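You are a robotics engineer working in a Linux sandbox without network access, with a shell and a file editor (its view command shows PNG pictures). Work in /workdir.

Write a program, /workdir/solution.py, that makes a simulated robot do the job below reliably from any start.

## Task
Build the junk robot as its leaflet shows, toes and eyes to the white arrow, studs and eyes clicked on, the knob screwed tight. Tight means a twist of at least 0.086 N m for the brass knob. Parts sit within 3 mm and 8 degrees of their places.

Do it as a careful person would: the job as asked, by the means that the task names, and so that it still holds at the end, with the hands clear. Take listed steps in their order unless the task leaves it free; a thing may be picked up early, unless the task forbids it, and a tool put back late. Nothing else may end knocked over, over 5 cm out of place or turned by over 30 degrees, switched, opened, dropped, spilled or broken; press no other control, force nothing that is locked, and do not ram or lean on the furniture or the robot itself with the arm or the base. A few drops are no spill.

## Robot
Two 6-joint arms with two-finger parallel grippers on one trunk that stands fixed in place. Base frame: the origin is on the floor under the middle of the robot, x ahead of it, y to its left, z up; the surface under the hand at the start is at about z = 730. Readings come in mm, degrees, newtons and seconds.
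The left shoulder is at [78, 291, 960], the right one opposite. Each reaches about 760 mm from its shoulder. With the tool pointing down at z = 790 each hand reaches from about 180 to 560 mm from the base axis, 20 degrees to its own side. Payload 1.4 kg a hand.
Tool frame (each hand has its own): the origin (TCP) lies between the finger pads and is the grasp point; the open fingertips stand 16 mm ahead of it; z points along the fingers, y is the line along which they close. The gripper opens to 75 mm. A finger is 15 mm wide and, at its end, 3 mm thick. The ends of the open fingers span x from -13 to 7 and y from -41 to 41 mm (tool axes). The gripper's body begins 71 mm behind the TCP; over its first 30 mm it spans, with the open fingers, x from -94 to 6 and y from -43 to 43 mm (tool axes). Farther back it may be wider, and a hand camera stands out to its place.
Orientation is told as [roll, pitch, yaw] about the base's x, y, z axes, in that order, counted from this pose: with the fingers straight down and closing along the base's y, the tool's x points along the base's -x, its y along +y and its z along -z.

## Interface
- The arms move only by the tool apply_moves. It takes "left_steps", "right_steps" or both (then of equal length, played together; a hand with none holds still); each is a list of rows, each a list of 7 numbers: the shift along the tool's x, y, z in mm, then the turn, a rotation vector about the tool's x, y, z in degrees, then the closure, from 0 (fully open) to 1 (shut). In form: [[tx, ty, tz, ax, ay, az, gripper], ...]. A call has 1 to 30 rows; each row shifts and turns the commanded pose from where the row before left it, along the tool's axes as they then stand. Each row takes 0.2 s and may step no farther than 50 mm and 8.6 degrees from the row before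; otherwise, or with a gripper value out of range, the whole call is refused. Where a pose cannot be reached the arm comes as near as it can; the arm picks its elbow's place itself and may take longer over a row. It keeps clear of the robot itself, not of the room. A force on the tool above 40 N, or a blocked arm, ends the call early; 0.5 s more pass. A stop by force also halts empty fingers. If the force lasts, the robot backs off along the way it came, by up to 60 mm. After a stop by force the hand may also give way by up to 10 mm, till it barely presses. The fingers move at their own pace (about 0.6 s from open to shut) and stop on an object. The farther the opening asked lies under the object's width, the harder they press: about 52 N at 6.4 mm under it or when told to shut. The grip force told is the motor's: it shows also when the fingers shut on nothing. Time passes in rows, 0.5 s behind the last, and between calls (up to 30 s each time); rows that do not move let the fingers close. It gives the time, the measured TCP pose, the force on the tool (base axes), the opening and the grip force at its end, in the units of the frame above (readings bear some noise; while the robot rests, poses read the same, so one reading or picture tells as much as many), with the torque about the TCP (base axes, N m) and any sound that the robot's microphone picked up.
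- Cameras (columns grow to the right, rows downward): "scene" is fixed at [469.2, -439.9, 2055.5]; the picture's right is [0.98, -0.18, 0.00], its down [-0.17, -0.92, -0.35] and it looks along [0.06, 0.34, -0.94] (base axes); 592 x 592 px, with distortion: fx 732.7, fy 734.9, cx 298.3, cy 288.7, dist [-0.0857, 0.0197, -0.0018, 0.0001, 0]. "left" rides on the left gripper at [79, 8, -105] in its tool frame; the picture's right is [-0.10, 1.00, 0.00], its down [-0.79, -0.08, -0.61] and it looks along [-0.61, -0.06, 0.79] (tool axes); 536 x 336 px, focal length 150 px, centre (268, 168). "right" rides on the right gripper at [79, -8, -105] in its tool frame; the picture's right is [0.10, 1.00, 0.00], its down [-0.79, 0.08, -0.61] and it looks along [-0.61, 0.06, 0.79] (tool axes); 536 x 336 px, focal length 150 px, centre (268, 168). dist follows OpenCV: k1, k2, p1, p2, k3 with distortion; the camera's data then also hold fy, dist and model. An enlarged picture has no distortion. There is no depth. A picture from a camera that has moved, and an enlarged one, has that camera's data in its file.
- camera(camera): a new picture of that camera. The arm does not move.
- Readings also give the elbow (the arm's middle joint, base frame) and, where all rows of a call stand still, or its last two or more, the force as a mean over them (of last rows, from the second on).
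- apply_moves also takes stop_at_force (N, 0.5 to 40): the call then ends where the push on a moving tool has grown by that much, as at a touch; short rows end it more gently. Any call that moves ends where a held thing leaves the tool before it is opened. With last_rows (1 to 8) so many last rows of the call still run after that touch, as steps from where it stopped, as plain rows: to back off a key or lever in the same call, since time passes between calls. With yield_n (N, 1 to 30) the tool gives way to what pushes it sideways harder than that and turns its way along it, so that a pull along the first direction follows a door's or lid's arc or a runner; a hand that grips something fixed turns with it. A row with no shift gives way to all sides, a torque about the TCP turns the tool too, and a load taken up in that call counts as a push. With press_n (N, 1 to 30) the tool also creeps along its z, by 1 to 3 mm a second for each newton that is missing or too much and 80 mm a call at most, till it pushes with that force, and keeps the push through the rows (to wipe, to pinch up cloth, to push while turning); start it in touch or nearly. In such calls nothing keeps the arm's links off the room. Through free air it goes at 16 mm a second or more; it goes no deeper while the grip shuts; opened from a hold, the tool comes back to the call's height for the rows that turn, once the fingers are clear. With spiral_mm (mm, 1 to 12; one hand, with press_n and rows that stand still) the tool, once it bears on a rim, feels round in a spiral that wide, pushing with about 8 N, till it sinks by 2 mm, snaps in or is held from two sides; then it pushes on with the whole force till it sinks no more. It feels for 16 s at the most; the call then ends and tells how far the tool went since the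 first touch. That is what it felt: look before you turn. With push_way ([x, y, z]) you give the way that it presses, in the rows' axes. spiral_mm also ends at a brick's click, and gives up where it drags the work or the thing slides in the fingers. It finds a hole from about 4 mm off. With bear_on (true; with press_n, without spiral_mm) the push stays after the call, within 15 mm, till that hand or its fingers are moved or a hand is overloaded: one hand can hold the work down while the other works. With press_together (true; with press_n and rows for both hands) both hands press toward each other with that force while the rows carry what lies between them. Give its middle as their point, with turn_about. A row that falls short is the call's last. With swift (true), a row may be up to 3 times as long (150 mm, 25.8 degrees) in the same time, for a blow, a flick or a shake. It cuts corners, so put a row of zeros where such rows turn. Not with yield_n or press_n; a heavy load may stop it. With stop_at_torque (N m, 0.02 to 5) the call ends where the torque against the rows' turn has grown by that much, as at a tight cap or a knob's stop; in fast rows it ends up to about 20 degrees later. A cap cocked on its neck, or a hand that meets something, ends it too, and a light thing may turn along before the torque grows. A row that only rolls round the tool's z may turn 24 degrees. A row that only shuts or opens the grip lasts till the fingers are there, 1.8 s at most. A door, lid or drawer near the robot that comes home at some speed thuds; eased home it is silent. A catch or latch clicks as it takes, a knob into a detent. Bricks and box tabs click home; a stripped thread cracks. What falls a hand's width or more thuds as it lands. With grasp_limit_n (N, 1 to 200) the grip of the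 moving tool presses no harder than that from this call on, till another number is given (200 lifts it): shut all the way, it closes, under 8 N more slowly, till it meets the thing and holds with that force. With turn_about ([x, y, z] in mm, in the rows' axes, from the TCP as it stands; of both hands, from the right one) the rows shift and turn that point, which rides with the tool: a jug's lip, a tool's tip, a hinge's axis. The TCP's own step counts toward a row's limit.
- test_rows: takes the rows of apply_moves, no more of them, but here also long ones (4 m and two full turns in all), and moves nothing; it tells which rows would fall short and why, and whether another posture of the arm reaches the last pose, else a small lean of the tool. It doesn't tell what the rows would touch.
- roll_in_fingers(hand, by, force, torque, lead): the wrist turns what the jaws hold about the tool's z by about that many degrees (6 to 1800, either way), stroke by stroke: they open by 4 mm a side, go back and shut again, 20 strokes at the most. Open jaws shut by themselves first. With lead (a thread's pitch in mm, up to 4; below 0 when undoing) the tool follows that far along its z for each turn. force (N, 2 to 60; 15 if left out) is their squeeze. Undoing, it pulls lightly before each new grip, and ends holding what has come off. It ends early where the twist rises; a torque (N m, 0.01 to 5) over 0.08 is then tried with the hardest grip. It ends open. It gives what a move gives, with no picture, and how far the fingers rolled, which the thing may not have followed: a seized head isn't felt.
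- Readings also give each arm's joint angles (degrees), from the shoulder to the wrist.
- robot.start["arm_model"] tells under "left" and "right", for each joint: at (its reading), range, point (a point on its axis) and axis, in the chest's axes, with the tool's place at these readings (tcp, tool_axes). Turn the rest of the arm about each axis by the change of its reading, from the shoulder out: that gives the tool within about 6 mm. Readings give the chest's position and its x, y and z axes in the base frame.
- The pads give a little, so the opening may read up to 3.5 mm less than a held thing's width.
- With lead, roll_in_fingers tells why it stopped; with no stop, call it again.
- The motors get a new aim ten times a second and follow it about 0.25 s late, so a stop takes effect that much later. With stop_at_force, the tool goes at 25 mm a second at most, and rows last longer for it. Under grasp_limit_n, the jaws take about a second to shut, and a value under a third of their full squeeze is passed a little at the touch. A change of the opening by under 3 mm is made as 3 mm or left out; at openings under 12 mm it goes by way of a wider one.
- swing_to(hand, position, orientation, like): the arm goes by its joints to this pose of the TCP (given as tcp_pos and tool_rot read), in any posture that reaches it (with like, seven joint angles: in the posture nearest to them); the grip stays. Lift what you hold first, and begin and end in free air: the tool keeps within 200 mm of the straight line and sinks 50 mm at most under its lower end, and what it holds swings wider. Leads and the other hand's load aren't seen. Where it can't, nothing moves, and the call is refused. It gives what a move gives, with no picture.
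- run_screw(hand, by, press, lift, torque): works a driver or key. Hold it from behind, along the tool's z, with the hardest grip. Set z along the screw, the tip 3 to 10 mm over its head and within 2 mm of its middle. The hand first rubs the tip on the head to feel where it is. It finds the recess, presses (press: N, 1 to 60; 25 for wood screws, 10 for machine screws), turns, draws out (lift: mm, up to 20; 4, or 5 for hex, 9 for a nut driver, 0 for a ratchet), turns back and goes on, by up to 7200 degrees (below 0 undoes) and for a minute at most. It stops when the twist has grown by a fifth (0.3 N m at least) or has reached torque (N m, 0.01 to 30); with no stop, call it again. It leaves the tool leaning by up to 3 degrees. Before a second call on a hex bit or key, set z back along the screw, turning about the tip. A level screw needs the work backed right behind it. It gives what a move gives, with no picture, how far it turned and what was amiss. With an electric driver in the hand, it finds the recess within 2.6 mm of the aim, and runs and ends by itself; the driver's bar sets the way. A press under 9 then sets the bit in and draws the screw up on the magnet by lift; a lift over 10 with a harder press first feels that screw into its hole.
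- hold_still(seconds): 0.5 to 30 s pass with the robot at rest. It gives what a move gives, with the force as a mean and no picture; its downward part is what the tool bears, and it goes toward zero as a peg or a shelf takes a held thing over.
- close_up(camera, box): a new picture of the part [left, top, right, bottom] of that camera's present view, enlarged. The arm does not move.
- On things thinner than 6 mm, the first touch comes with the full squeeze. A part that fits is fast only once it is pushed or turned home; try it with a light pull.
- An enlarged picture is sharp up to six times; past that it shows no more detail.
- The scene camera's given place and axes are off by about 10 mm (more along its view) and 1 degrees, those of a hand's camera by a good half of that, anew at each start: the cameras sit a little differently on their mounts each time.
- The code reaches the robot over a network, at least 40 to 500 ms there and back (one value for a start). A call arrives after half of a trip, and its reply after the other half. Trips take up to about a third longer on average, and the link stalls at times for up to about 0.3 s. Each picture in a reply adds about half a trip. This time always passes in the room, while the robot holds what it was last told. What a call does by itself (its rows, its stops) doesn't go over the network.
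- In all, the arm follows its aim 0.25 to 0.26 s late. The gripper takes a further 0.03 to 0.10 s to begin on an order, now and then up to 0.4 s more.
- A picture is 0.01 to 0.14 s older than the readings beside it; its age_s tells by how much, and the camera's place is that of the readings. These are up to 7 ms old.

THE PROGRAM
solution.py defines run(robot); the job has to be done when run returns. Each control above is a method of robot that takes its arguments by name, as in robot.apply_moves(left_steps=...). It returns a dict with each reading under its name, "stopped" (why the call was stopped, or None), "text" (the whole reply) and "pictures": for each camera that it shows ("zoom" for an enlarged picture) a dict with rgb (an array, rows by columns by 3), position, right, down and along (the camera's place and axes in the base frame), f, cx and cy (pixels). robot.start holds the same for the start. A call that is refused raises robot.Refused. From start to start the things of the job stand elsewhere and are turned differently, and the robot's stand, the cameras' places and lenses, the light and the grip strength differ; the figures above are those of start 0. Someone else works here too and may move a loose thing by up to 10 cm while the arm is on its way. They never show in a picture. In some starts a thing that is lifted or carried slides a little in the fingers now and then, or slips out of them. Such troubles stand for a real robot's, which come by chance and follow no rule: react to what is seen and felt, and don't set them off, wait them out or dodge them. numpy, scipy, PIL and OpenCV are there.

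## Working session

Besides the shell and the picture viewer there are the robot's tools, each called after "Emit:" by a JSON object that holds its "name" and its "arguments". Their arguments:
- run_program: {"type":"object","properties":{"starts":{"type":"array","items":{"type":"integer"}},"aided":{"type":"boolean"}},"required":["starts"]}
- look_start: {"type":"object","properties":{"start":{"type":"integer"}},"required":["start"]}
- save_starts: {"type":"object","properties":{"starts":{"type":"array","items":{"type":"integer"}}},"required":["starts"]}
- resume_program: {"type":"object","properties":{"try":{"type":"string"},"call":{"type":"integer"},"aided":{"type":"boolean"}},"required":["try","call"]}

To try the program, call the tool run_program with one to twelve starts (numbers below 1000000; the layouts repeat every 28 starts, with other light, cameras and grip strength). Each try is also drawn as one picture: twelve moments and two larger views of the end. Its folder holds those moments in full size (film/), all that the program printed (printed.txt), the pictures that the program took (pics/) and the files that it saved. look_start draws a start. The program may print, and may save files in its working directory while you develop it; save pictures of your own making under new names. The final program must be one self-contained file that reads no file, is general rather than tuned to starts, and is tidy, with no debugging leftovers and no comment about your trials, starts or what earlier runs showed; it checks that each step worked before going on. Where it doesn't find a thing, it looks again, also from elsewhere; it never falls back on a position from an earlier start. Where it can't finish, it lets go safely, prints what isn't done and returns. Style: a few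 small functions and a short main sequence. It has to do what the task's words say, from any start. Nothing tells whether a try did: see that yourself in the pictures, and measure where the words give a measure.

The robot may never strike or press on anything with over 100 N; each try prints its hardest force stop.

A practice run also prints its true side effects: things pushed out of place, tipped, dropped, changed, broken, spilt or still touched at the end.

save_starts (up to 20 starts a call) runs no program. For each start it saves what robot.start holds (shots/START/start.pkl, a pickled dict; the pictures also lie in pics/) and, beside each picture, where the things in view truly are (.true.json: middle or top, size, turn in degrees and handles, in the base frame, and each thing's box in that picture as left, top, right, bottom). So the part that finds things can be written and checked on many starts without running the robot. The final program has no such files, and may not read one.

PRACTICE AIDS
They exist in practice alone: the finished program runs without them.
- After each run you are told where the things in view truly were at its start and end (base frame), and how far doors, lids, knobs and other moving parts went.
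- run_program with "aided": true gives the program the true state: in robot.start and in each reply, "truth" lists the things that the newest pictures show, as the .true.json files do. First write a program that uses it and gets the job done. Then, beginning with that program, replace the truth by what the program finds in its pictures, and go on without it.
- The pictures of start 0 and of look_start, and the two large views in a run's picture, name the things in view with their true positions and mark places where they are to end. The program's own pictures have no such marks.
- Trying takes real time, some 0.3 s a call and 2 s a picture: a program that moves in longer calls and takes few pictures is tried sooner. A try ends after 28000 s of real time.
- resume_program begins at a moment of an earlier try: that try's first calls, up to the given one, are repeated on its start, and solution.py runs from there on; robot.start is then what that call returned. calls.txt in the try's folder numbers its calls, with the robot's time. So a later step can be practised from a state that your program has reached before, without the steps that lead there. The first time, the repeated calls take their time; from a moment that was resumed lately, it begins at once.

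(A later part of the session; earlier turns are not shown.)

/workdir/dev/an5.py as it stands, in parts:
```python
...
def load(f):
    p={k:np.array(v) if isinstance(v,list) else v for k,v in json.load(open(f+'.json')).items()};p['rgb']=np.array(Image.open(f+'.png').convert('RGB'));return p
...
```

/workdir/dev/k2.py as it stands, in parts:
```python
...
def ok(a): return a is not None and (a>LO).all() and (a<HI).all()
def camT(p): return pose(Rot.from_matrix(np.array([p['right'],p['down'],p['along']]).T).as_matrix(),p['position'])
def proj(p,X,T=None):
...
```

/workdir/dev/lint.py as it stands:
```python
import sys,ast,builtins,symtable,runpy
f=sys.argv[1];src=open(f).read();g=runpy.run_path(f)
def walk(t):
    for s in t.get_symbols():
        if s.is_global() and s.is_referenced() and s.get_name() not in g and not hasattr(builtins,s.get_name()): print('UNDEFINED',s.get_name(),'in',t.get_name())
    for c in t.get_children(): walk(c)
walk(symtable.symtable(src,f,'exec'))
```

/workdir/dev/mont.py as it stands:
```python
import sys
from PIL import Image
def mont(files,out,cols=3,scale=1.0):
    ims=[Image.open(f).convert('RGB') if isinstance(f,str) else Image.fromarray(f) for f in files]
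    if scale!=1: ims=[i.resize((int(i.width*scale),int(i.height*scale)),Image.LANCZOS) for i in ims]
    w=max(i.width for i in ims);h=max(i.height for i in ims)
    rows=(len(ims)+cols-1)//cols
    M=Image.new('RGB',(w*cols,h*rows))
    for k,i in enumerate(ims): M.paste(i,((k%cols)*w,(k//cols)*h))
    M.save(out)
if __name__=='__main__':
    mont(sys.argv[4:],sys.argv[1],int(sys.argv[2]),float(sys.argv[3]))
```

View /workdir/tmp/a.png

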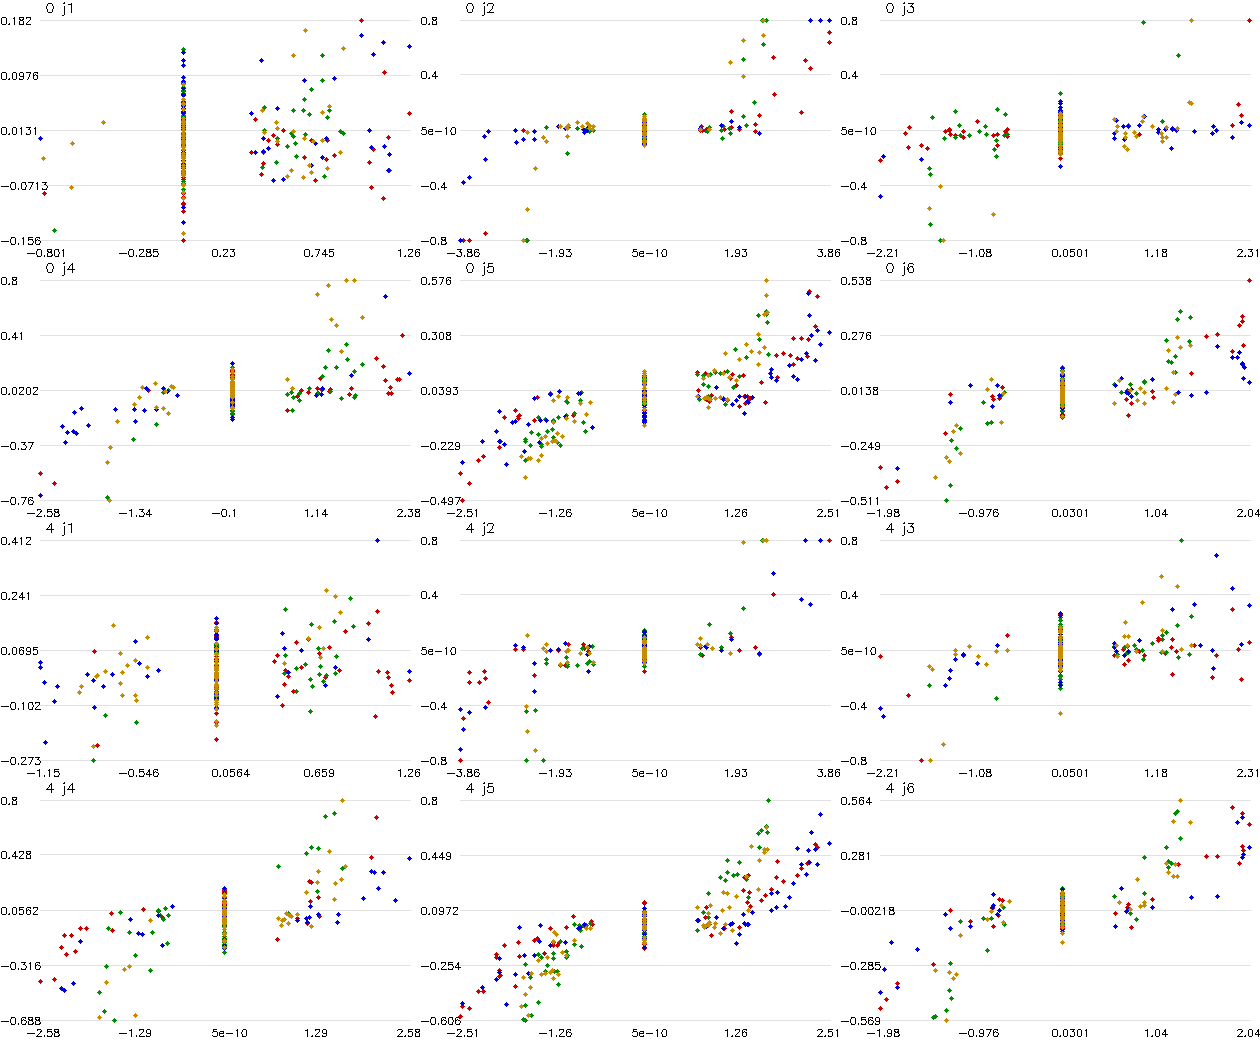

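```bash
mkdir -p /workdir/dev/src; cd /workdir/dev
cat > build.sh <<'E'
#!/bin/bash
cd /workdir/dev; python3 - <<'P'
import glob
open('main.py','w').write('\n\n\n'.join(open(f).read().strip('\n') for f in sorted(glob.glob('src/*.py')))+'\n')
P
python3 lint.py main.py
E
chmod +x build.sh
cat > src/1_geo.py <<'E'
"""Build the junk robot. Lengths are in mm, angles in radians, poses are 4 x 4 matrices."""
import cv2
import numpy as np
from scipy.linalg import block_diag
from scipy.spatial import ConvexHull
from scipy.spatial.transform import Rotation

DEG = np.pi / 180
X, Y, Z = EYE = np.eye(3)
DOWN = np.diag([-1.0, 1.0, -1.0])
RANDOM = np.random.default_rng(0)


# ---------------------------------------------------------------- geometry

def norm(v):
    return np.sqrt(np.square(v).sum(-1))


def unit(v):
    return v / (norm(v)[..., None] + 1e-12)


def rot(v):
    return cv2.Rodrigues(np.asarray(v, float))[0]


def rotvec(R):
    return Rotation.from_matrix(R).as_rotvec()


def pose(R=EYE, p=(0, 0, 0)):
    T = np.eye(4)
    T[:3, :3], T[:3, 3] = R, p
    return T


def shift(p):
    return pose(EYE, p)


def inv(T):
    return pose(T[:3, :3].T, -T[:3, 3] @ T[:3, :3])


def apply(T, points):
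    return np.asarray(points) @ T[:3, :3].T + T[:3, 3]


def about(centre, turn):
    """The motion that turns by a rotation vector about a point."""
    R = rot(turn)
    return pose(R, centre - R @ centre)


def twisted(T, x):
    """T shifted by x[:3] and turned about its own origin by x[3:]."""
    return pose(rot(x[3:]) @ T[:3, :3], T[:3, 3] + x[:3])


def twist(A, B):
    """The x for which twisted(A, x) is B."""
    return np.r_[B[:3, 3] - A[:3, 3], rotvec(B[:3, :3] @ A[:3, :3].T)]


def angle(a, b):
    return np.arccos(np.clip((unit(a) * unit(b)).sum(-1), -1, 1))


def heading(v):
    return np.arctan2(v[1], v[0])


def wrap(a):
    return (a + np.pi) % (2 * np.pi) - np.pi
E
cat > src/2_shape.py <<'E'
# ---------------------------------------------------------------- shapes

def lathe(*profile, at=(0, 0, 0), along=Z, sides=None):
    """Corners of a round piece with the profile (radius, height), ..."""
    sides = sides or 4 * int(2 * np.sqrt(round(max(r for r, h in profile))) + 1)
    t = np.arange(sides) * 2 * np.pi / sides
    ring = np.c_[np.cos(t), np.sin(t), 0 * t] @ rot(np.cross(Z, along) * np.pi / 2).T
    return np.vstack([r * ring + h * along for r, h in profile]) + at


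def box(x, y, z, bevel=0.0):
    """Corners of a box with the given spans."""
    corners = np.array([[a, b, c] for a in x for b in y for c in z], float)
    inward = np.sign(corners.mean(0) - corners) * bevel
    return np.vstack([corners + inward * (1 - keep) for keep in EYE]) if bevel else corners


class Piece:
    """A convex solid of one colour."""

    def __init__(self, colour, corners):
        self.colour, self.hull = colour, ConvexHull(corners)
        self.corners = self.hull.points
        self.planes = np.unique(self.hull.equations.round(5), axis=0)
        self.centre = (self.corners.max(0) + self.corners.min(0)) / 2
        self.radius = norm(self.corners - self.centre).max()

    def distance(self, points):
        return (points @ self.planes[:, :3].T + self.planes[:, 3]).max(1)

    def edges(self, step):
        """Rows of point, tangent and the normals of the two faces that meet there."""
        hull, normal = self.hull, self.hull.equations[:, :3]
        f, k = np.nonzero(hull.neighbors > np.arange(len(normal))[:, None])
        g = hull.neighbors[f, k]
        a, b = (self.corners[hull.simplices[f, (k + i) % 3]] for i in (1, 2))
        count = np.ceil(norm(b - a) / step).astype(int) * ((normal[f] * normal[g]).sum(1) < 1 - 1e-6)
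        e = np.repeat(np.arange(len(f)), count)
        t = (np.arange(len(e)) - (np.cumsum(count) - count)[e] + 0.5) / count[e]
        return np.c_[a[e] + (b - a)[e] * t[:, None], unit(b - a)[e], normal[f[e]], normal[g[e]]]

    def skin(self, step):
        """Rows of point and normal, spread over the surface."""
        faces = self.corners[self.hull.simplices]
        area = norm(np.cross(faces[:, 1] - faces[:, 0], faces[:, 2] - faces[:, 0])) / 2
        f = RANDOM.choice(len(area), int(area.sum() / step ** 2) + 1, p=area / area.sum())
        share = RANDOM.dirichlet([1, 1, 1], len(f))
        return np.c_[(faces[f] * share[..., None]).sum(1), self.hull.equations[f, :3]]


class Shape:
    """A union of convex pieces, with samples of its edges and its surface."""

    def __init__(self, *pieces, step=1.0):
        self.pieces = [Piece(*p) for p in pieces]
        self.edges = self.outside([p.edges(step) for p in self.pieces])
        self.skin = self.outside([p.skin(1.5 * step) for p in self.pieces])
        self.corners = np.vstack([p.corners for p in self.pieces])
        self.centre = (self.corners.max(0) + self.corners.min(0)) / 2
        self.radius = norm(self.corners - self.centre).max()
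        points = np.vstack([self.edges[:, :3], self.skin[:, :3]])
        self.cloud = points[np.unique(points // (4 * step), axis=0, return_index=True)[1]]

    def outside(self, samples):
        rows = np.vstack([np.c_[s, np.full(len(s), k)] for k, s in enumerate(samples)])
        for piece in self.pieces:
            rows = rows[piece.distance(rows[:, :3]) > -0.02]
        return RANDOM.permutation(rows)

    def hides(self, eye, rays, lengths):
        """Which of the rays from the eye meet the shape before their end."""
        hidden = np.zeros(len(rays), bool)
        for piece in self.pieces:
            i = np.flatnonzero(passes(eye, rays, lengths, piece.centre, piece.radius) & ~hidden)
            if len(i):
                slope = rays[i] @ piece.planes[:, :3].T + 1e-12
                t = -(piece.planes[:, :3] @ eye + piece.planes[:, 3] + 0.04) / slope
                enter, leave = np.where(slope < 0, t, -1e9).max(1), np.where(slope > 0, t, 1e9).min(1)
                hidden[i] = (enter < leave) & (enter < lengths[i]) & (enter > 0)
        return hidden


def passes(eye, rays, lengths, centre, radius):
    t = rays @ (centre - eye)
    return ((centre - eye) @ (centre - eye) - t * t < radius ** 2) & (t - radius < lengths) & (t + radius > 0)


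class Body:
    """A shape (or a camera) at a pose."""

    def __init__(self, shape, T):
        self.shape, self.T = shape, T

    @property
    def centre(self):
        return apply(self.T, self.shape.centre)
E
cat > src/4_vision.py <<'E'
# ---------------------------------------------------------------- fitting shapes to pictures

class View:
    """An enlarged picture and the camera that took it."""

    def __init__(self, picture, camera):
        self.rgb, self.f, self.camera = picture["rgb"], picture["f"], camera
        self.middle = np.array([picture["cx"], picture["cy"]]) - 0.5
        self.size = np.array(self.rgb.shape[1::-1])
        self.smooth = cv2.GaussianBlur(self.rgb.astype(np.float32), (0, 0), 0.7)

    def pixels(self, points):
        c = apply(inv(self.camera.T), points)
        return c[..., :2] / np.maximum(c[..., 2:], 1) * self.f + self.middle

    def colours(self, pixels):
        return cv2.remap(self.smooth, pixels.astype(np.float32), None, cv2.INTER_LINEAR,
                         borderMode=cv2.BORDER_REPLICATE) * self.camera.gain

    def inside(self, pixels, margin=3):
        return ((pixels > margin) & (pixels < self.size - 1 - margin)).all(-1)

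    def covers(self, body):
        depth = apply(inv(self.camera.T), body.centre)[2] - body.shape.radius
        return depth < 10 or self.inside(self.pixels(body.centre), -1.5 * self.f * body.shape.radius / depth)


def visible(eye, points, bodies):
    """Which points none of the bodies hide from the eye."""
    rays, lengths, seen = unit(points - eye), norm(points - eye), np.ones(len(points), bool)
    for body in bodies:
        i = np.flatnonzero(passes(eye, rays, lengths, body.centre, body.shape.radius) & seen)
        if len(i):
            seen[i] = ~body.shape.hides(apply(inv(body.T), eye), rays[i] @ body.T[:3, :3], lengths[i])
    return seen


def outline(view, body, others, most=250):
    """Points on a body's visible outline and creases: place, pixel, outward direction, piece."""
    eye, rows, R = view.camera.T[:3, 3], body.shape.edges, body.T[:3, :3]
    back = unit(apply(inv(body.T), eye) - rows[:, :3])
    f, g = (back * rows[:, 6:9]).sum(1), (back * rows[:, 9:12]).sum(1)
    rows = rows[(f * g < 0) | ((f > 0.15) & (g > 0.15) & ((rows[:, 6:9] * rows[:, 9:12]).sum(1) < 0.5))]
    points = apply(body.T, rows[:, :3])
    pixels = view.pixels(points)
    i = np.flatnonzero(view.inside(pixels))
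    i = i[np.sort(np.unique(pixels[i] // 2 @ [1, 4096], return_index=True)[1])[:2 * most]]
    i = i[visible(eye, points[i], {body, *others})][:most]
    rows, points, pixels = rows[i], points[i], pixels[i]
    across = unit(view.pixels(points + 0.01 * rows[:, 3:6] @ R.T) - pixels)[:, ::-1] * [1, -1]
    out = view.pixels(points + 0.01 * (rows[:, 6:9] + rows[:, 9:12]) @ R.T) - pixels
    return points, pixels, across * np.sign((out * across).sum(1))[:, None], rows[:, -1].astype(int)


def contrast(a, b):
    """How much two colours differ; shading counts little."""
    d = a - b
    grey = d.mean(-1, keepdims=True)
    return norm(2 * (d - grey) + 0.6 * grey)


def edges_near(view, pixels, across, reach):
    """Edges of the picture across each outline point: which point, offset in pixels, strength."""
    line = pixels[:, None] + across[:, None] * np.arange(-reach - 2, reach + 3)[:, None]
    side = across[:, None, ::-1] * [1, -1]
    left, right = view.colours(line - side), view.colours(line + side)
    colour = (left + right) / 2
    slope = np.maximum(contrast(colour[:, 2:], colour[:, :-2]) - contrast(left, right)[:, 1:-1], 0)
    a, b, c = slope[:, :-2], slope[:, 1:-1], slope[:, 2:]
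    level = b / (colour[:, 2:-2].mean(2) + 25)
    i, k = np.nonzero((b >= a) & (b > c) & (level > 0.02))
    offset = k - reach + (a - c)[i, k] / (2 * (a - 2 * b + c)[i, k])
    return i, offset, level[i, k] / (level[i, k] + 0.08)


def search(J, i, offset, strength, reach, covariance):
    """The change of poses, drawn from their spread, that lays most outline points on edges."""
    table = np.zeros((len(J), 2 * reach + 3), np.float32)
    table[i, np.rint(offset).astype(int) + reach + 1] = strength ** 2
    some = RANDOM.permutation(len(J))[:200]
    tries = RANDOM.standard_normal((1000, J.shape[1])) @ np.linalg.cholesky(covariance).T
    for blur in np.maximum(reach / np.array([4, 6, 9, 13, 20]), 0.8):
        wide = cv2.GaussianBlur(cv2.dilate(table[some], np.ones((1, 2 * int(blur) + 1))), (0, 1), blur)
        wide[:, [0, -1]] = 0
        column = np.clip(np.rint(tries @ J[some].T).astype(int) + reach + 1, 0, 2 * reach + 2)
        best = tries[np.argsort(-wide[np.arange(len(some)), column].sum(1))[:50]]
        a, b, c = best[RANDOM.integers(0, 50, (3, 950))]
        tries = np.vstack([best, a + 0.4 * (b - c)])
    return best[0]


def fit(views, bodies, free, others=(), reaches=(12, 5, 3)):
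    """Move the free bodies and cameras until the outlines of the bodies lie on the pictures' edges.

    free gives for each the spread of its shift and turn. Returns each body's share of matched outline.
    """
    covariance = block_diag(*[np.diag(np.square(s)) if np.ndim(s) == 1 else s for s in free.values()])
    prior, x, before = np.linalg.inv(covariance), np.zeros(len(covariance)), [b.T for b in free]
    for reach in reaches:
        found, total = [], 0
        for view in views:
            for n, body in enumerate(bodies):
                points, pixels, across, piece = outline(view, body, [*bodies, *others]) if view.covers(body) else [[]] * 4
                if len(points) < 4:
                    continue
                c = apply(inv(view.camera.T), points)
                g = np.c_[across, -(across * c[:, :2]).sum(1) / c[:, 2]] * view.f / c[:, 2:] @ view.camera.T[:3, :3].T
                J = np.hstack([np.c_[g, np.cross(points - b.T[:3, 3], g)] * ((b is body) - (b is view.camera))
                               for b in free])
                i, offset, strength = edges_near(view, pixels, across, reach)
                found.append((J, np.full(len(J), n), i + total, offset, strength))
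                total += len(J)
        if not found:
            return np.zeros(len(bodies))
        J, owner, i, offset, strength = map(np.concatenate, zip(*found))
        step = search(J, i, offset, strength, reach, covariance) if reach == reaches[0] > 6 else 0 * x
        for blur in np.geomspace(max(reach / 5, 1), max(reach / 12, 0.7), 6):
            pull = strength ** 2 * np.exp(-0.5 * ((offset - (J @ step)[i]) / blur) ** 2)
            weight = np.bincount(i, pull, total)
            aim = np.bincount(i, pull * offset, total) / (weight + 1e-12)
            weight = weight / (weight + 0.15)
            A = J.T * weight / (2 * blur) ** 2
            step = np.linalg.solve(A @ J + prior, A @ aim - prior @ x)
        x += step
        for b, T, change in zip(free, before, x.reshape(-1, 6)):
            b.T = twisted(T, change)
    return np.bincount(owner, weight, len(bodies)) / (np.bincount(owner, minlength=len(bodies)) + 5)
E
./build.sh
cat > dv.py <<'E'
"""dev helpers"""
import os
for v in ('OMP_NUM_THREADS','OPENBLAS_NUM_THREADS'): os.environ[v]='1'
import pickle,json,time,sys,glob
import main
from main import *
from mont import mont
from PIL import Image
np.set_printoptions(precision=2,suppress=True,linewidth=190)
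def camT(p): return pose(Rotation.from_matrix(np.array([p['right'],p['down'],p['along']]).T).as_matrix(),p['position'])
def Cam(T):
    c=Body(None,T);c.gain=np.ones(3,np.float32);return c
def draw(v,bodies,occ=(),z=1,crop=None,gamma=.75,fitto=None):
    U=[outline(v,b,[*bodies,*occ],600)[1] for b in bodies];A=np.vstack(U)
    im=(255*(v.rgb/255.)**gamma).astype(np.uint8);o=np.zeros(2);size=v.size*z
    if crop:
        B=U[0] if len(U[0]) else v.pixels(apply(bodies[0].T,bodies[0].shape.corners))
        if fitto: z=crop/np.ptp(B,axis=0).max()/fitto
        o=((B.max(0)+B.min(0))/2+.5)*z-crop/2;size=(crop,crop)
    im=cv2.warpAffine(im,np.array([[z,0,(z-1)/2-o[0]],[0,z,(z-1)/2-o[1]]]),tuple(map(int,size)),flags=cv2.INTER_CUBIC)
    for p in np.rint((A+.5)*z-.5-o).astype(int):
        if 0<=p[0]<im.shape[1] and 0<=p[1]<im.shape[0]: im[p[1],p[0]]=(0,255,0)
    return im
def label(im,t): cv2.putText(im,str(t),(2,11),0,.38,(0,0,0),3);cv2.putText(im,str(t),(2,11),0,.38,(255,255,0));return im
def bundle(make,par,obs,free,reaches=(10,6,4,3,3,3),step=1.,sig=None):
    """make(**par)->pieces; obs: list of (view,[bodies],[others]); bodies with .param use the shape. free: {body:sigma6}"""
    names=list(par);p0=np.array([par[n] for n in names],float);p=p0.copy();F=list(free);T0=[b.T for b in F];idx={b:len(p)+6*k for k,b in enumerate(F)}
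    x=np.zeros(len(p)+6*len(F));prior=np.diag(1/np.r_[[(sig or {}).get(n,2.) for n in names],np.concatenate([free[b] for b in F])]**2)
    for R in reaches:
        pcs=make(**dict(zip(names,p)));sh=Shape(*pcs,step=step)
        dV=[[ (q[1]-o[1])/.01 for q,o in zip(make(**dict(zip(names,p+.01*e))),pcs)] for e in np.eye(len(p))]
        segs=[np.unique(np.sort(np.vstack([pc.hull.simplices[:,[a,b]] for a,b in((0,1),(1,2),(0,2))]),1),axis=0) for pc in sh.pieces]
        for v,B,O in obs:
            for b in B:
                if getattr(b,'param',0): b.shape=sh
        blocks=[]
        for v,B,O in obs:
            for b in B:
                P,u,n,k=outline(v,b,[*B,*O],400)
                if len(P)<4: continue
                c=apply(inv(v.camera.T),P);g=np.c_[n,-(n*c[:,:2]).sum(1)/c[:,2]]*v.f/c[:,2:]@v.camera.T[:3,:3].T
                Jp=np.zeros((len(P),len(p)));cols=list(range(len(p)));Js=[Jp]
                if getattr(b,'param',0):
                    L=apply(inv(b.T),P);gl=g@b.T[:3,:3]
                    for kk in set(k):
                        m=k==kk;V=sh.pieces[kk].corners;a,bb=V[segs[kk][:,0]],V[segs[kk][:,1]];d=bb-a
                        t=(((L[m][:,None]-a)*d).sum(2)/(d*d).sum(1)).clip(0,1);e=norm(L[m][:,None]-a-t[...,None]*d).argmin(1);t=t[np.arange(len(e)),e][:,None]
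                        for j in range(len(p)): Jp[m,j]=((dV[j][kk][segs[kk][e,0]]*(1-t)+dV[j][kk][segs[kk][e,1]]*t)*gl[m]).sum(1)
                for o,s in ((getattr(b,'root',b),1),(v.camera,-1)):
                    if o in idx: Js.append(s*np.c_[g,np.cross(P-o.T[:3,3],g)]);cols+=range(idx[o],idx[o]+6)
                blocks.append((np.hstack(Js),np.array(cols),*edges_near(v,u,n,R)[:3]))
        d=0*x
        for bl in np.geomspace(max(R/2.5,1),max(R/6,.7),5):
            H=prior.copy();r=-prior@x;sc=[]
            for J,cols,i,off,st in blocks:
                w=st**2*np.exp(-.5*((off-(J@d[cols])[i])/bl)**2);W=np.bincount(i,w,len(J));t=np.bincount(i,w*off,len(J))/(W+1e-12);W=W/(W+.15)
                A=J.T*W/(2*bl)**2;H[np.ix_(cols,cols)]+=A@J;r[cols]+=A@t;sc.append(W.mean())
            d=np.linalg.solve(H,r)
        x+=d;p=p0+x[:len(p)]
        for b,T in zip(F,T0): b.T=twisted(T,x[idx[b]:idx[b]+6])
    sd=np.sqrt(np.diag(np.linalg.inv(H)))
    print(' '.join(f'{n}={v:.2f}({s:.2f})' for n,v,s in zip(names,p,sd)),'score %.2f'%np.mean(sc))
    return dict(zip(names,p)),sc
E
cat > sh_finger.py <<'E'
from dv import *
cal=pickle.load(open('../tmp/rough.pkl','rb'))
def make(tx,sx,toe,t0,t1,kz,t2,ex,y0,bx,sp):
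    inner=lambda x,z:[x,y0+toe*(16-z)/50,z]
    sl=lambda z:tx+(sx-tx)*(16-z)/43
    e=lambda z:6+ex*(16-z)/50
    out=[]
    for (za,ta),(zb,tb) in (((16,t0),(kz,t1)),((kz,t1),(-40,t2))):
        out.append(('finger',np.array([p for z,t in((za,ta),(zb,tb)) for p in(inner(e(z),z),inner(sl(z),z),[e(z)-bx*(16-z)/50,t,z],[sl(z),y0+toe*(16-z)/50+sp,z])])))
    return out
par=dict(tx=-7.5,sx=-45,toe=2.2,t0=2,t1=7,kz=-10,t2=18,ex=0,y0=0,bx=0,sp=1.5)
sh=Shape(*make(**par));obs=[];free={};cams={}
for k in (0,1,4,7,9,12):
    L=pickle.load(open(f'../runs/006_start{k}/log.pkl','rb'))
    for s in ('left','right'):
        cam=cams[k,s]=Cam(cal[k,s][1].copy());free[cam]=[1.5,1.5,1.5,.01,.01,.01]
        for s2,g,p in L['fing']:
            if s2!=s or g<10: continue
            B=[Body(sh,pose(np.diag([1,m,1]),[0,m*g/2,0])) for m in(1,-1)]
            for b in B: b.param=1
            obs.append((View(p,cam),B,[]))
if len(sys.argv)>1:
    par,sc=bundle(make,par,obs,free,reaches=(20,14,10,6,4,3,3,3))
    print(np.array(sc).reshape(12,-1).mean(1))
    for k in cams: print(k,twist(cal[k][1],cams[k].T)*[1,1,1,57,57,57],cams[k].T[:3,3])
mont([draw(v,B) for v,B,O in obs[16:19]+obs[36:39]],'../tmp/a.png',3)
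E
python3 sh_finger.py 1
```

```text
tx=-7.39(0.12) sx=-43.75(0.10) toe=2.19(0.02) t0=4.36(0.05) t1=0.11(0.04) kz=7.81(0.07) t2=19.45(0.04) ex=0.82(0.07) y0=-0.23(0.02) bx=0.34(0.06) sp=0.08(0.02) score 0.36
[0.35 0.4  0.39 0.34 0.37 0.37 0.38 0.4  0.4  0.18 0.33 0.37]
(0, 'left') [ 1.82  1.03  0.41  0.05 -0.14 -0.75] [  85.36    7.03 -106.46]
(0, 'right') [ 4.65 -3.2  -3.51 -0.37 -0.06 -0.17] [ 78.47 -16.37 -94.17]
(1, 'left') [-1.77  1.66 -3.64 -0.19  0.25 -0.25] [ 74.95   5.29 -99.91]
(1, 'right') [ 1.69  0.52  3.74  0.09 -0.05  0.6 ] [  74.22   -6.93 -108.05]
(4, 'left') [-0.05 -0.62  5.5  -0.1   0.06  0.42] [  84.63   11.5  -117.14]
(4, 'right') [-4.22  1.24  5.05  0.54 -0.02  0.09] [  83.75   -0.1  -107.18]
(7, 'left') [ 0.04  0.35 -0.35 -0.05  0.21 -0.51] [  77.1     5.43 -103.56]
(7, 'right') [ 2.09 -0.45  0.13  0.27  0.05 -0.36] [ 78.72 -10.19 -98.33]
(9, 'left') [-0.69  2.17 -0.75  0.    0.33 -0.14] [  82.47    3.45 -100.99]
(9, 'right') [ 1.68 -6.59 -2.32 -0.36  0.52 -1.69] [  80.14   -8.73 -104.75]
(12, 'left') [ 0.53 -0.04 -2.05  0.02 -0.28 -0.44] [  76.67    2.68 -103.71]
(12, 'right') [ 3.75 -0.21 -6.15 -0.28  0.04 -0.13] [  82.6    -6.21 -104.57]
```

View /workdir/tmp/a.png

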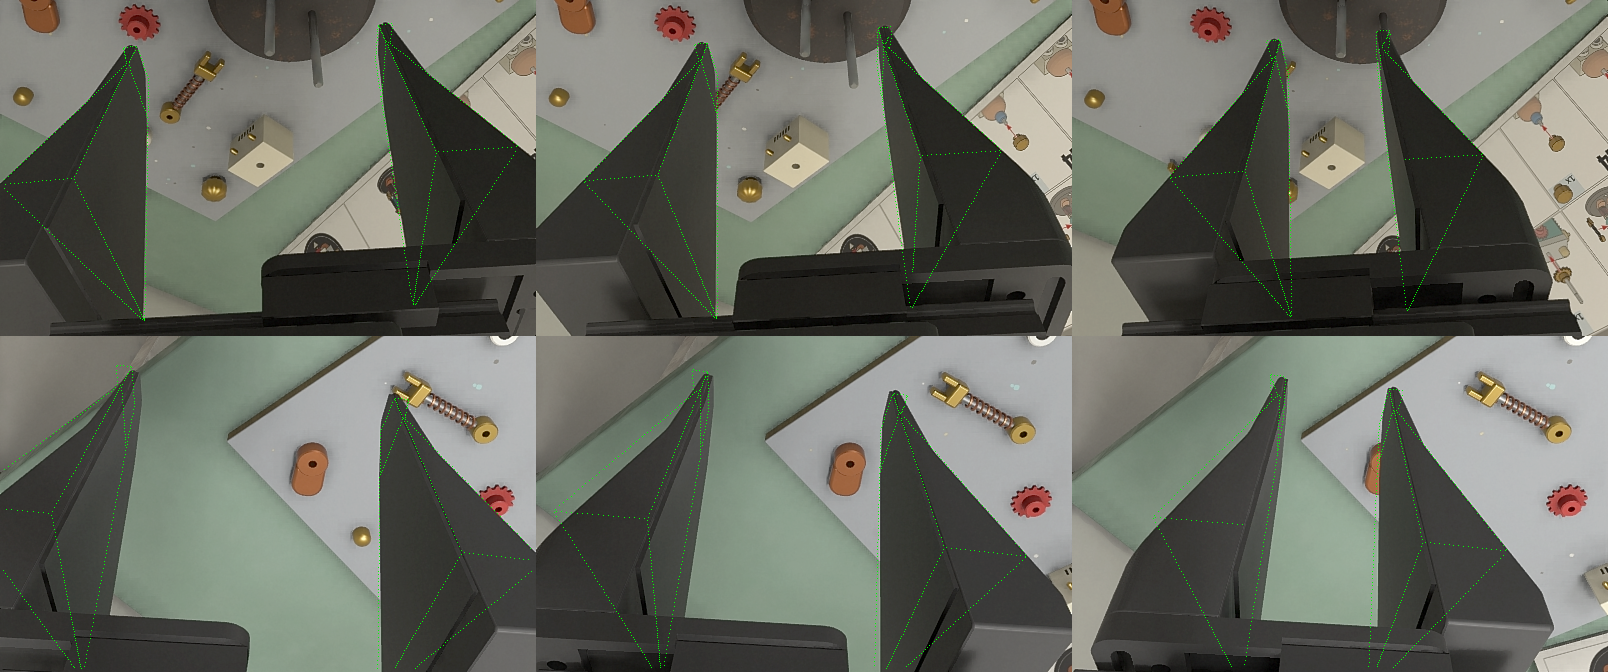

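```bash
cd /workdir/dev; python3 - <<'E'
import re
s=open('src/2_shape.py').read()
s=s.replace("""    def __init__(self, *pieces, step=1.0):
        self.pieces = [Piece(*p) for p in pieces]""","""    def __init__(self, *pieces, step=1.0, crease=0.5):
        self.pieces, self.crease = [Piece(*p) for p in pieces], crease""")
open('src/2_shape.py','w').write(s)
s=open('src/4_vision.py').read()
s=s.replace("""    rows = rows[(f * g < 0) | ((f > 0.15) & (g > 0.15) & ((rows[:, 6:9] * rows[:, 9:12]).sum(1) < 0.5))]""","""    sharp = (rows[:, 6:9] * rows[:, 9:12]).sum(1) < body.shape.crease
    rows = rows[(f * g < 0) | ((f > 0.15) & (g > 0.15) & sharp)]""")
open('src/4_vision.py','w').write(s)
s=open('dv.py').read()
s=s.replace("step=1.,sig=None)","step=1.,sig=None,crease=.5)").replace("Shape(*pcs,step=step)","Shape(*pcs,step=step,crease=crease)")
open('dv.py','w').write(s)
E
./build.sh
cat > sh_finger.py <<'E'
from dv import *
cal=pickle.load(open('../tmp/rough.pkl','rb'))
def make(tx,kx,sx,toe,t0,t1,kz,t2,ex,y0,b1,b2,s0):
    y=lambda z:y0+toe*(16-z)/50
    e=lambda z:6+ex*(16-z)/50
    sec=lambda z,sl,t,b:[[e(z),y(z),z],[sl,y(z),z],[b,t,z],[sl,y(z)+s0,z]]
    A,B,C=sec(16,tx,t0,5),sec(kz,kx,t1,b1),sec(-55,sx,t2,b2)
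    return [('finger',np.array(A+B)),('finger',np.array(B+C))]
par=dict(tx=-7.5,kx=-27,sx=-70,toe=2.2,t0=2,t1=6,kz=-7,t2=24,ex=0,y0=0,b1=2,b2=-5,s0=1.5)
sh=Shape(*make(**par),crease=-1);obs=[];free={};cams={};per={}
for k in (0,1,4,7,9,12):
    L=pickle.load(open(f'../runs/006_start{k}/log.pkl','rb'))
    for s in ('left','right'):
        cam=cams[k,s]=Cam(cal[k,s][1].copy());free[cam]=[2,2,2,.01,.01,.01];per[cam]=[]
        for s2,g,p in L['fing']:
            if s2!=s or g<10: continue
            B=[Body(sh,pose(np.diag([1,m,1]),[0,m*g/2,0])) for m in(1,-1)]
            for b in B: b.param=1
            p['rgb']=p['rgb'][:190]
            obs.append((View(p,cam),B,[]));per[cam].append(obs[-1])
for it in range(2):
    for cam,O in per.items(): fit([O[2][0]],O[2][1],{cam:[3,3,3,.005,.005,.005]},reaches=(30,8,4))
    par,sc=bundle(make,par,obs,free,reaches=(8,6,4,3,3),crease=-1,sig=dict(s0=.1))
print(np.array(sc).reshape(12,-1).mean(1))
for k in cams: print(k,twist(cal[k][1],cams[k].T)*[1,1,1,57,57,57],cams[k].T[:3,3])
print(np.mean([twist(cal[k][1],cams[k].T)*[1,1,1,57,57,57] for k in cams],0))
mont([draw(v,B) for v,B,O in obs[16:19]+obs[36:39]],'../tmp/a.png',3)
E
python3 sh_finger.py 1
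```

```text
tx=-6.14(0.26) kx=-16.64(0.21) sx=-64.52(0.88) toe=1.11(0.07) t0=2.75(0.08) t1=9.35(0.14) kz=7.15(0.12) t2=25.45(0.14) ex=-10.86(0.85) y0=-0.05(0.02) b1=-9.57(0.31) b2=3.88(0.26) s0=1.50(0.10) score 0.52
tx=-4.39(0.30) kx=-11.13(0.16) sx=-66.63(0.85) toe=1.18(0.07) t0=3.36(0.04) t1=11.07(0.25) kz=11.41(0.10) t2=24.70(0.12) ex=-25.34(1.14) y0=-0.12(0.02) b1=-16.67(0.56) b2=5.87(0.21) s0=1.50(0.10) score 0.55
[0.53 0.45 0.55 0.6  0.59 0.57 0.57 0.54 0.53 0.59 0.54 0.57]
(0, 'left') [-0.17  1.07 -0.39  0.08  0.37 -0.75] [  83.36    7.07 -107.26]
(0, 'right') [ 2.55 -3.92 -4.1  -0.63  0.49 -0.35] [ 76.37 -17.09 -94.76]
(1, 'left') [-3.57  1.74 -4.38 -0.13  0.66 -0.26] [  73.15    5.37 -100.65]
(1, 'right') [-0.65  0.35  3.08  0.04  0.57  0.54] [  71.89   -7.1  -108.71]
(4, 'left') [-2.44 -0.6   4.93 -0.05  0.63  0.4 ] [  82.25   11.51 -117.71]
(4, 'right') [-5.99  1.34  4.6   0.56  0.28  0.13] [  81.99    0.   -107.63]
(7, 'left') [-1.74  0.36 -0.75 -0.03  0.51 -0.51] [  75.32    5.44 -103.96]
(7, 'right') [ 0.28 -0.54 -0.46  0.16  0.46 -0.33] [ 76.92 -10.28 -98.92]
(9, 'left') [-2.37  2.12 -1.25  0.01  0.65 -0.17] [  80.79    3.4  -101.49]
(9, 'right') [ 5.77 -4.56 -9.35 -0.43  0.44  0.43] [  84.23   -6.7  -111.78]
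(12, 'left') [-1.52 -0.19 -2.7  -0.01  0.21 -0.49] [  74.62    2.53 -104.36]
(12, 'right') [ 1.48 -0.31 -7.27 -0.31  0.75 -0.16] [  80.33   -6.32 -105.69]
[-0.7  -0.26 -1.5  -0.06  0.5  -0.13]
```

View /workdir/tmp/a.png

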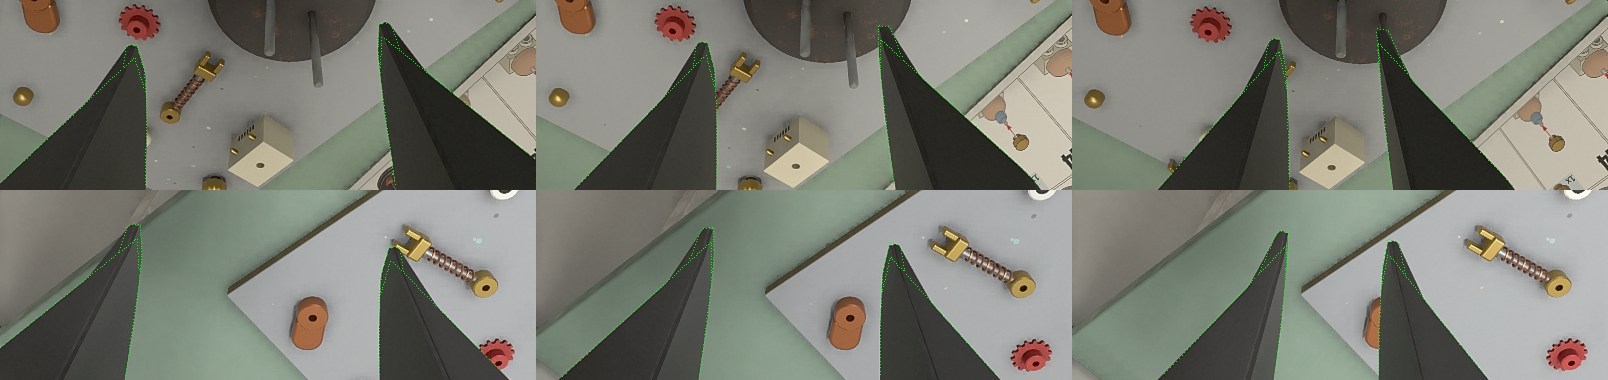

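```bash
cd /workdir/dev; python3 - <<'E'
s=open('sh_finger.py').read()
a=s.index('def make');b=s.index('sh=Shape')
s=s[:a]+'''def make(tx,sx,toe,t0,t1,kz,t2,y0,b1,b2,t3):
    y=lambda z:y0+toe*(16-z)/50
    sl=lambda z:tx+(sx-tx)*(16-z)/43
    sec=lambda z,t,b:[[6,y(z),z],[sl(z),y(z),z],[b,t,z],[sl(z)+1,y(z)+1.5,z]]
    return [('finger',np.array(sec(16,t0,5)+sec(-60,t3,5))),('finger',np.array([[5,3,kz],[-15,3,kz],[b1,t1,kz]]+sec(-60,t2,b2)[2:3]+[[5,4,-60],[-70,4,-60]]))]
par=dict(tx=-7.5,sx=-45,toe=2.2,t0=2,t1=5,kz=-2,t2=26,y0=0,b1=4,b2=2,t3=12)
'''+s[b:]
s=s.replace("sig=dict(s0=.1)","sig=dict(kz=.02,tx=.3,sx=.3)")
open('sh_finger.py','w').write(s)
E
python3 sh_finger.py 1
```

```text
tx=-7.05(0.12) sx=-45.01(0.25) toe=1.20(0.05) t0=2.82(0.03) t1=3.70(0.13) kz=-2.00(0.02) t2=27.99(0.21) y0=-0.03(0.02) b1=5.29(0.15) b2=4.73(0.27) t3=16.25(0.11) score 0.75
tx=-6.96(0.12) sx=-45.08(0.25) toe=1.21(0.05) t0=2.83(0.03) t1=3.74(0.13) kz=-2.00(0.02) t2=27.97(0.21) y0=-0.03(0.02) b1=5.27(0.14) b2=4.78(0.27) t3=16.26(0.11) score 0.75
[0.76 0.72 0.76 0.73 0.73 0.78 0.77 0.77 0.75 0.78 0.71 0.77]
(0, 'left') [ 0.39  0.92 -0.09  0.05  0.03 -0.8 ] [  83.92    6.92 -106.96]
(0, 'right') [ 3.36 -3.14 -3.67 -0.43 -0.01 -0.1 ] [ 77.18 -16.31 -94.33]
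(1, 'left') [-3.18  1.71 -4.16 -0.15  0.41 -0.26] [  73.54    5.33 -100.43]
(1, 'right') [-0.21  0.3   3.38  0.02  0.3   0.52] [  72.32   -7.15 -108.4 ]
(4, 'left') [-1.78 -0.61  5.42 -0.05  0.25  0.39] [  82.91   11.51 -117.22]
(4, 'right') [-5.78  1.21  4.66  0.53  0.17  0.08] [  82.19   -0.13 -107.56]
(7, 'left') [-1.35  0.39 -0.46 -0.03  0.25 -0.5 ] [  75.71    5.47 -103.68]
(7, 'right') [ 0.79 -0.4  -0.2   0.2   0.13 -0.29] [ 77.42 -10.13 -98.66]
(9, 'left') [-2.1   2.03 -1.24  0.01  0.5  -0.22] [  81.06    3.31 -101.48]
(9, 'right') [ 6.42 -4.54 -8.85 -0.44  0.04  0.44] [  84.88   -6.68 -111.29]
(12, 'left') [-1.16 -0.2  -2.47  0.   -0.01 -0.5 ] [  74.99    2.52 -104.13]
(12, 'right') [ 2.12 -0.24 -6.85 -0.3   0.34 -0.13] [  80.97   -6.24 -105.27]
[-0.21 -0.21 -1.21 -0.05  0.2  -0.11]
```

View /workdir/tmp/a.png

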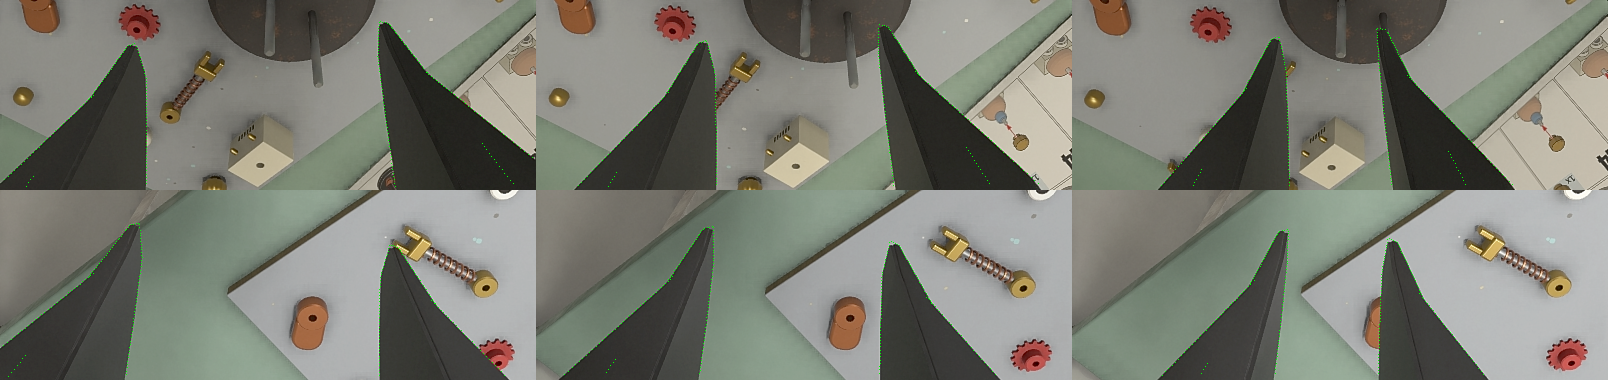

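```bash
cd /workdir/dev; cat > models.py <<'E'
from dv import *
def disc(r,z,at=(0,0,0)): return lathe((r,z-.1),(r,z+.1),at=at)
def rbox(x,y,r,z):
    t=np.arange(4)*np.pi/6
    return np.array([[a*(x-r+r*np.cos(u)),b*(y-r+r*np.sin(u)),h] for a in(1,-1) for b in(1,-1) for u in t for h in z])
MK={};PAR={}
def model(**par):
    def d(f): MK[f.__name__]=f;PAR[f.__name__]=par;return f
    return d
@model(w=165,h=12)
def board(w,h): return [('board',box((-250,250),(-w,w),(-h,0)))]
@model(r=62,h=8,r2=56,h2=12,px=19,pr=3,pc=96,pt=1.9,ph=98,ax=7,ay=40,at=50)
def stand(r,h,r2,h2,px,pr,pc,pt,ph,ax,ay,at):
    return [('iron',lathe((r,0),(r,h),(r2,h2),sides=64)),('white',np.array([[x,y,z] for x,y in((-ax,-ay),(ax,-ay),(0,-at)) for z in(h2,h2+.2)]))]+[('steel',lathe((pr,11),(pr,pc),(pt,ph),at=(x,0,0),sides=12)) for x in(-px,px)]
@model(x=37,y=22,r=3,lx=37.6,ly=22.6,lz=65,h=70,rr=3,rh=164,sx=57,sz=55,sr=2.5,fy=38,fz=35,tx=28,tz=77,tr=2.5)
def tin(x,y,r,lx,ly,lz,h,rr,rh,sx,sz,sr,fy,fz,tx,tz,tr):
    peg=lambda r,a,b,**k:lathe((r,a),(r,b-1.5),(r-1,b),sides=12,**k)
    return [('teal',rbox(x,y,r,(0,lz+1))),('steel',rbox(lx,ly,r,(lz,h))),('steel',peg(rr,68,rh)),('brass',peg(sr,20,fy,at=(0,0,fz),along=-Y))]+[('brass',peg(sr,35,sx,at=(0,0,sz),along=s*X)) for s in(1,-1)]+[('brass',peg(tr,68,tz,at=(s*tx,0,0))) for s in(1,-1)]
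@model(x=25,y=14.5,h=36,b=1,px=13,pz=22.5,py=21.5,pr=2.5,hr=3.5)
def head(x,y,h,b,px,pz,py,pr,hr):
    return [('cream',box((-x,x),(-y,y),(0,h),b)),('hole',lathe((hr,-.1),(hr,h+.1),sides=16))]+[('brass',lathe((pr,13),(pr,py-1.5),(pr-1,py),at=(s*px,0,pz),along=-Y,sides=12)) for s in(1,-1)]
def bore(r,h,z=0): return ('hole',lathe((r,z-.1),(r,h+.1),sides=16))
@model(r=12.5,h=12,b=1,hr=3.5,w=10,l=33.5,th=8,tb=2)
def shoe(r,h,b,hr,w,l,th,tb):
    toe=lambda y:lathe((w-tb,0),(w,tb),(w,th-tb),(w-tb,th),at=(0,y,0),sides=24)
    return [('copper',lathe((r-b,0),(r,b),(r,h-b),(r-b,h),sides=32)),('copper',np.vstack([toe(0),toe(w-l)])),bore(hr,h)]
@model(r=13,h=32,t=2.5,r2=12,hr=3.5)
def reel(r,h,t,r2,hr): return [('thread',lathe((r2,1),(r2,h-1),sides=32)),('wood',lathe((r,0),(r,t),sides=32)),('wood',lathe((r,h-t),(r,h),sides=32)),bore(hr,h)]
@model(r=11,h=14,r0=7,r1=9.8,z1=1.8,z2=5,hr=3.5)
def china(r,h,r0,r1,z1,z2,hr): return [('cream',lathe((r0,0),(r1,z1),(r,z2),(r,h-z2),(r1,h-z1),(r0,h),sides=28)),bore(hr,h)]
@model(r=9.5,h=14,r0=6,r1=8.5,z1=1.8,z2=5,hr=3.5)
def blue(r,h,r0,r1,z1,z2,hr): return [('blue',china(r,h,r0,r1,z1,z2,hr)[0][1]),bore(hr,h)]
@model(r=7.5,h=12,z1=7,r2=6.2,z2=9.8,r3=3.6,z3=11.5)
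def stud(r,h,z1,r2,z2,r3,z3): return [('brass',lathe((r,0),(r,z1),(r2,z2),(r3,z3),(.5,h),sides=24)),bore(3,5)]
def gear(c,r,root,t,w0,w1,hub,h,hr):
    tooth=np.array([[x,s*w,z] for x,w in((root-.5,w0),(r,w1)) for s in(1,-1) for z in(0,t)])
    return [(c,lathe((hub,1),(hub,h-.8),(hub-.8,h),sides=24)),(c,lathe((root,0),(root,t),sides=28)),bore(hr,h)]+[(c,tooth@rot(Z*k*np.pi/7)) for k in range(14)]
@model(r=15.5,root=13,t=3.5,w0=2,w1=1,hub=7.5,h=12,hr=3)
def cog(**k): return gear('red',**k)
@model(r=16.5,root=14,t=3.5,w0=2,w1=1,hub=7.5,h=12,hr=3.5)
def collar(**k): return gear('brass',**k)
@model(r=8.5,h=12,hr=3,sr=4.2,y0=54,y1=64,y2=76.5,w=9,fw=4,z0=.5,fz=2)
def limb(r,h,hr,sr,y0,y1,y2,w,fw,z0,fz):
    return [('brass',lathe((r-.8,0),(r,.8),(r,h-.8),(r-.8,h),sides=24)),('spring',lathe((sr,7),(sr,y0+1),at=(0,0,h/2),along=-Y,sides=16)),('brass',box((-w,w),(-y1,-y0),(z0,h-z0),.8)),bore(hr,h)]+[('brass',box((s*(w-.2),s*(w-fw)),(-y2,1-y1),(fz,h-fz),.6)) for s in(1,-1)]
@model(r=22,h=22,r1=21.4,r2=19.3,r3=15.5,r4=10.5,r5=5,hr=3.5)
def dome(r,h,r1,r2,r3,r4,r5,hr): return [('copper',lathe((r,0),(r1,5.5),(r2,11),(r3,16),(r4,20),(r5,h),sides=36)),bore(hr,h)]
@model(r=9.5,h=10,b=1,pr=4.7,ph=1)
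def eye(r,h,b,pr,ph): return [('white',lathe((r-b,0),(r,b),(r,h-b),(r-b,h),sides=28)),('black',lathe((pr,h-1),(pr,h+.2),(1,h+ph),sides=20)),bore(3,5)]
@model(r=13,h=19.5,sr=7,z0=6,z1=15,r2=8,z2=18)
def knob(r,h,sr,z0,z1,r2,z2): return [('brass',lathe((r,z0),(r,z1),(r2,z2),(.5,h),sides=20)),('brass',lathe((sr,0),(sr,z0+1),sides=24)),bore(3.3,5)]
if os.path.exists('../tmp/par.json'):
    for n,p in json.load(open('../tmp/par.json')).items(): PAR[n].update({k:v for k,v in p.items() if k in PAR[n]})
def save(n,p):
    D=json.load(open('../tmp/par.json')) if os.path.exists('../tmp/par.json') else {};D[n]=p;PAR[n]=p;json.dump(D,open('../tmp/par.json','w'))
def shape(n): return Shape(*MK[n](**PAR[n]),step=4 if n=='board' else 1)
NAMES={'iron stand':'stand','copper shoe':'shoe','red cotton reel':'reel','china bead':'china','tea tin':'tin','spring arm':'limb','red cog':'cog','collar cog':'collar','spice tin':'head','bell dome':'dome','blue bead':'blue','shoulder stud':'stud'}
E
cat > sh_big.py <<'E'
from models import *
SH={n:shape(n) for n in MK};D=pickle.load(open('../tmp/cal.pkl','rb'));obs=[];free={};allb=[]
for k in (0,4,7,9):
    L=pickle.load(open(f'../runs/006_start{k}/log.pkl','rb'));B={};O=[]
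    for t in L['start']['truth']:
        n=NAMES[t['name']];R=rot(Z*t['yaw']*DEG);b=B[n]=Body(SH[n],pose(R,t['centre']-R@SH[n].centre));O.append(b)
    R=B['head'].T[:3,:3];B['board']=Body(SH['board'],pose(R,B['head'].centre-R@[112,111.5,18]))
    cam=Cam(camT(L['scene']));V=[View(p,cam) for p,T in L['tiles']]
    fit(V,[B['board']],{cam:[7,7,15,.015,.015,.015]},reaches=(150,40,10,3));free[cam]=[7,7,15,.015,.015,.015]
    for n in('stand','tin','head'):
        print(n,fit(V,[B[n]],{B[n]:[4,4,.01,1e-4,1e-4,.03]},O,reaches=(30,8,3)),end=' ');free[B[n]]=[2,2,.01,1e-4,1e-4,.03]
    for (s,a,r,z),c in list(zip(L['hand'],D[k]))[::2]:
        if c[5][0]>.5: hc=Cam(c[4]);V.append(View(z,hc));free[hc]=[3,3,3,.01,.01,.01]
    for v in V: obs.append((v,[B[n] for n in('board','stand','tin','head') if v.covers(B[n])],[]))
    allb.append(B)
print(len(obs),V[-1].f)
for n in sys.argv[1:]:
    for B in allb:
        for m,b in B.items(): b.param=m==n
    save(n,bundle(MK[n],PAR[n],obs,free,reaches=(6,4,3,3),step=4 if n=='board' else 1)[0])
ims=[]
for v,B,O in obs:
    for b in B:
        if b.shape.radius>90 and b.shape.radius<120 and len(b.shape.pieces)>5 and v.inside(v.pixels(apply(b.T,b.shape.corners))).mean()>.95: ims.append(draw(v,[b],crop=330,fitto=1.05))
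mont(ims[::len(ims)//10+1][:10],'../tmp/a.png',5)
E
time python3 sh_big.py board stand tin head
```

```text
stand [0.71] tin [0.4] head [0.48] stand [0.68] tin [0.37] head [0.47] stand [0.68] tin [0.48] head [0.37] stand [0.73] tin [0.4] head [0.47] 137 374.3
w=164.88(0.02) h=11.59(0.08) score 0.62
r=62.09(0.02) h=7.38(0.07) r2=54.26(0.13) h2=15.47(0.08) px=19.08(0.02) pr=3.03(0.01) pc=95.79(0.16) pt=1.97(0.03) ph=97.96(0.11) ax=7.23(0.07) ay=40.00(0.04) at=50.40(0.09) score 0.64
x=37.31(0.05) y=22.35(0.05) r=1.51(0.13) lx=36.78(0.04) ly=21.95(0.03) lz=58.09(0.09) h=68.16(0.09) rr=3.05(0.02) rh=164.10(0.31) sx=57.17(0.15) sz=50.26(0.12) sr=1.31(0.04) fy=36.61(0.31) fz=38.47(0.27) tx=29.05(0.05) tz=76.13(0.20) tr=2.49(0.05) score 0.65
x=24.92(0.03) y=17.91(0.04) h=35.30(0.10) b=0.40(0.09) px=12.53(0.04) pz=23.04(0.13) py=24.93(0.08) pr=2.38(0.04) hr=3.70(0.04) score 0.70
real	0m19.054s
user	0m18.046s
sys	0m0.763s
```

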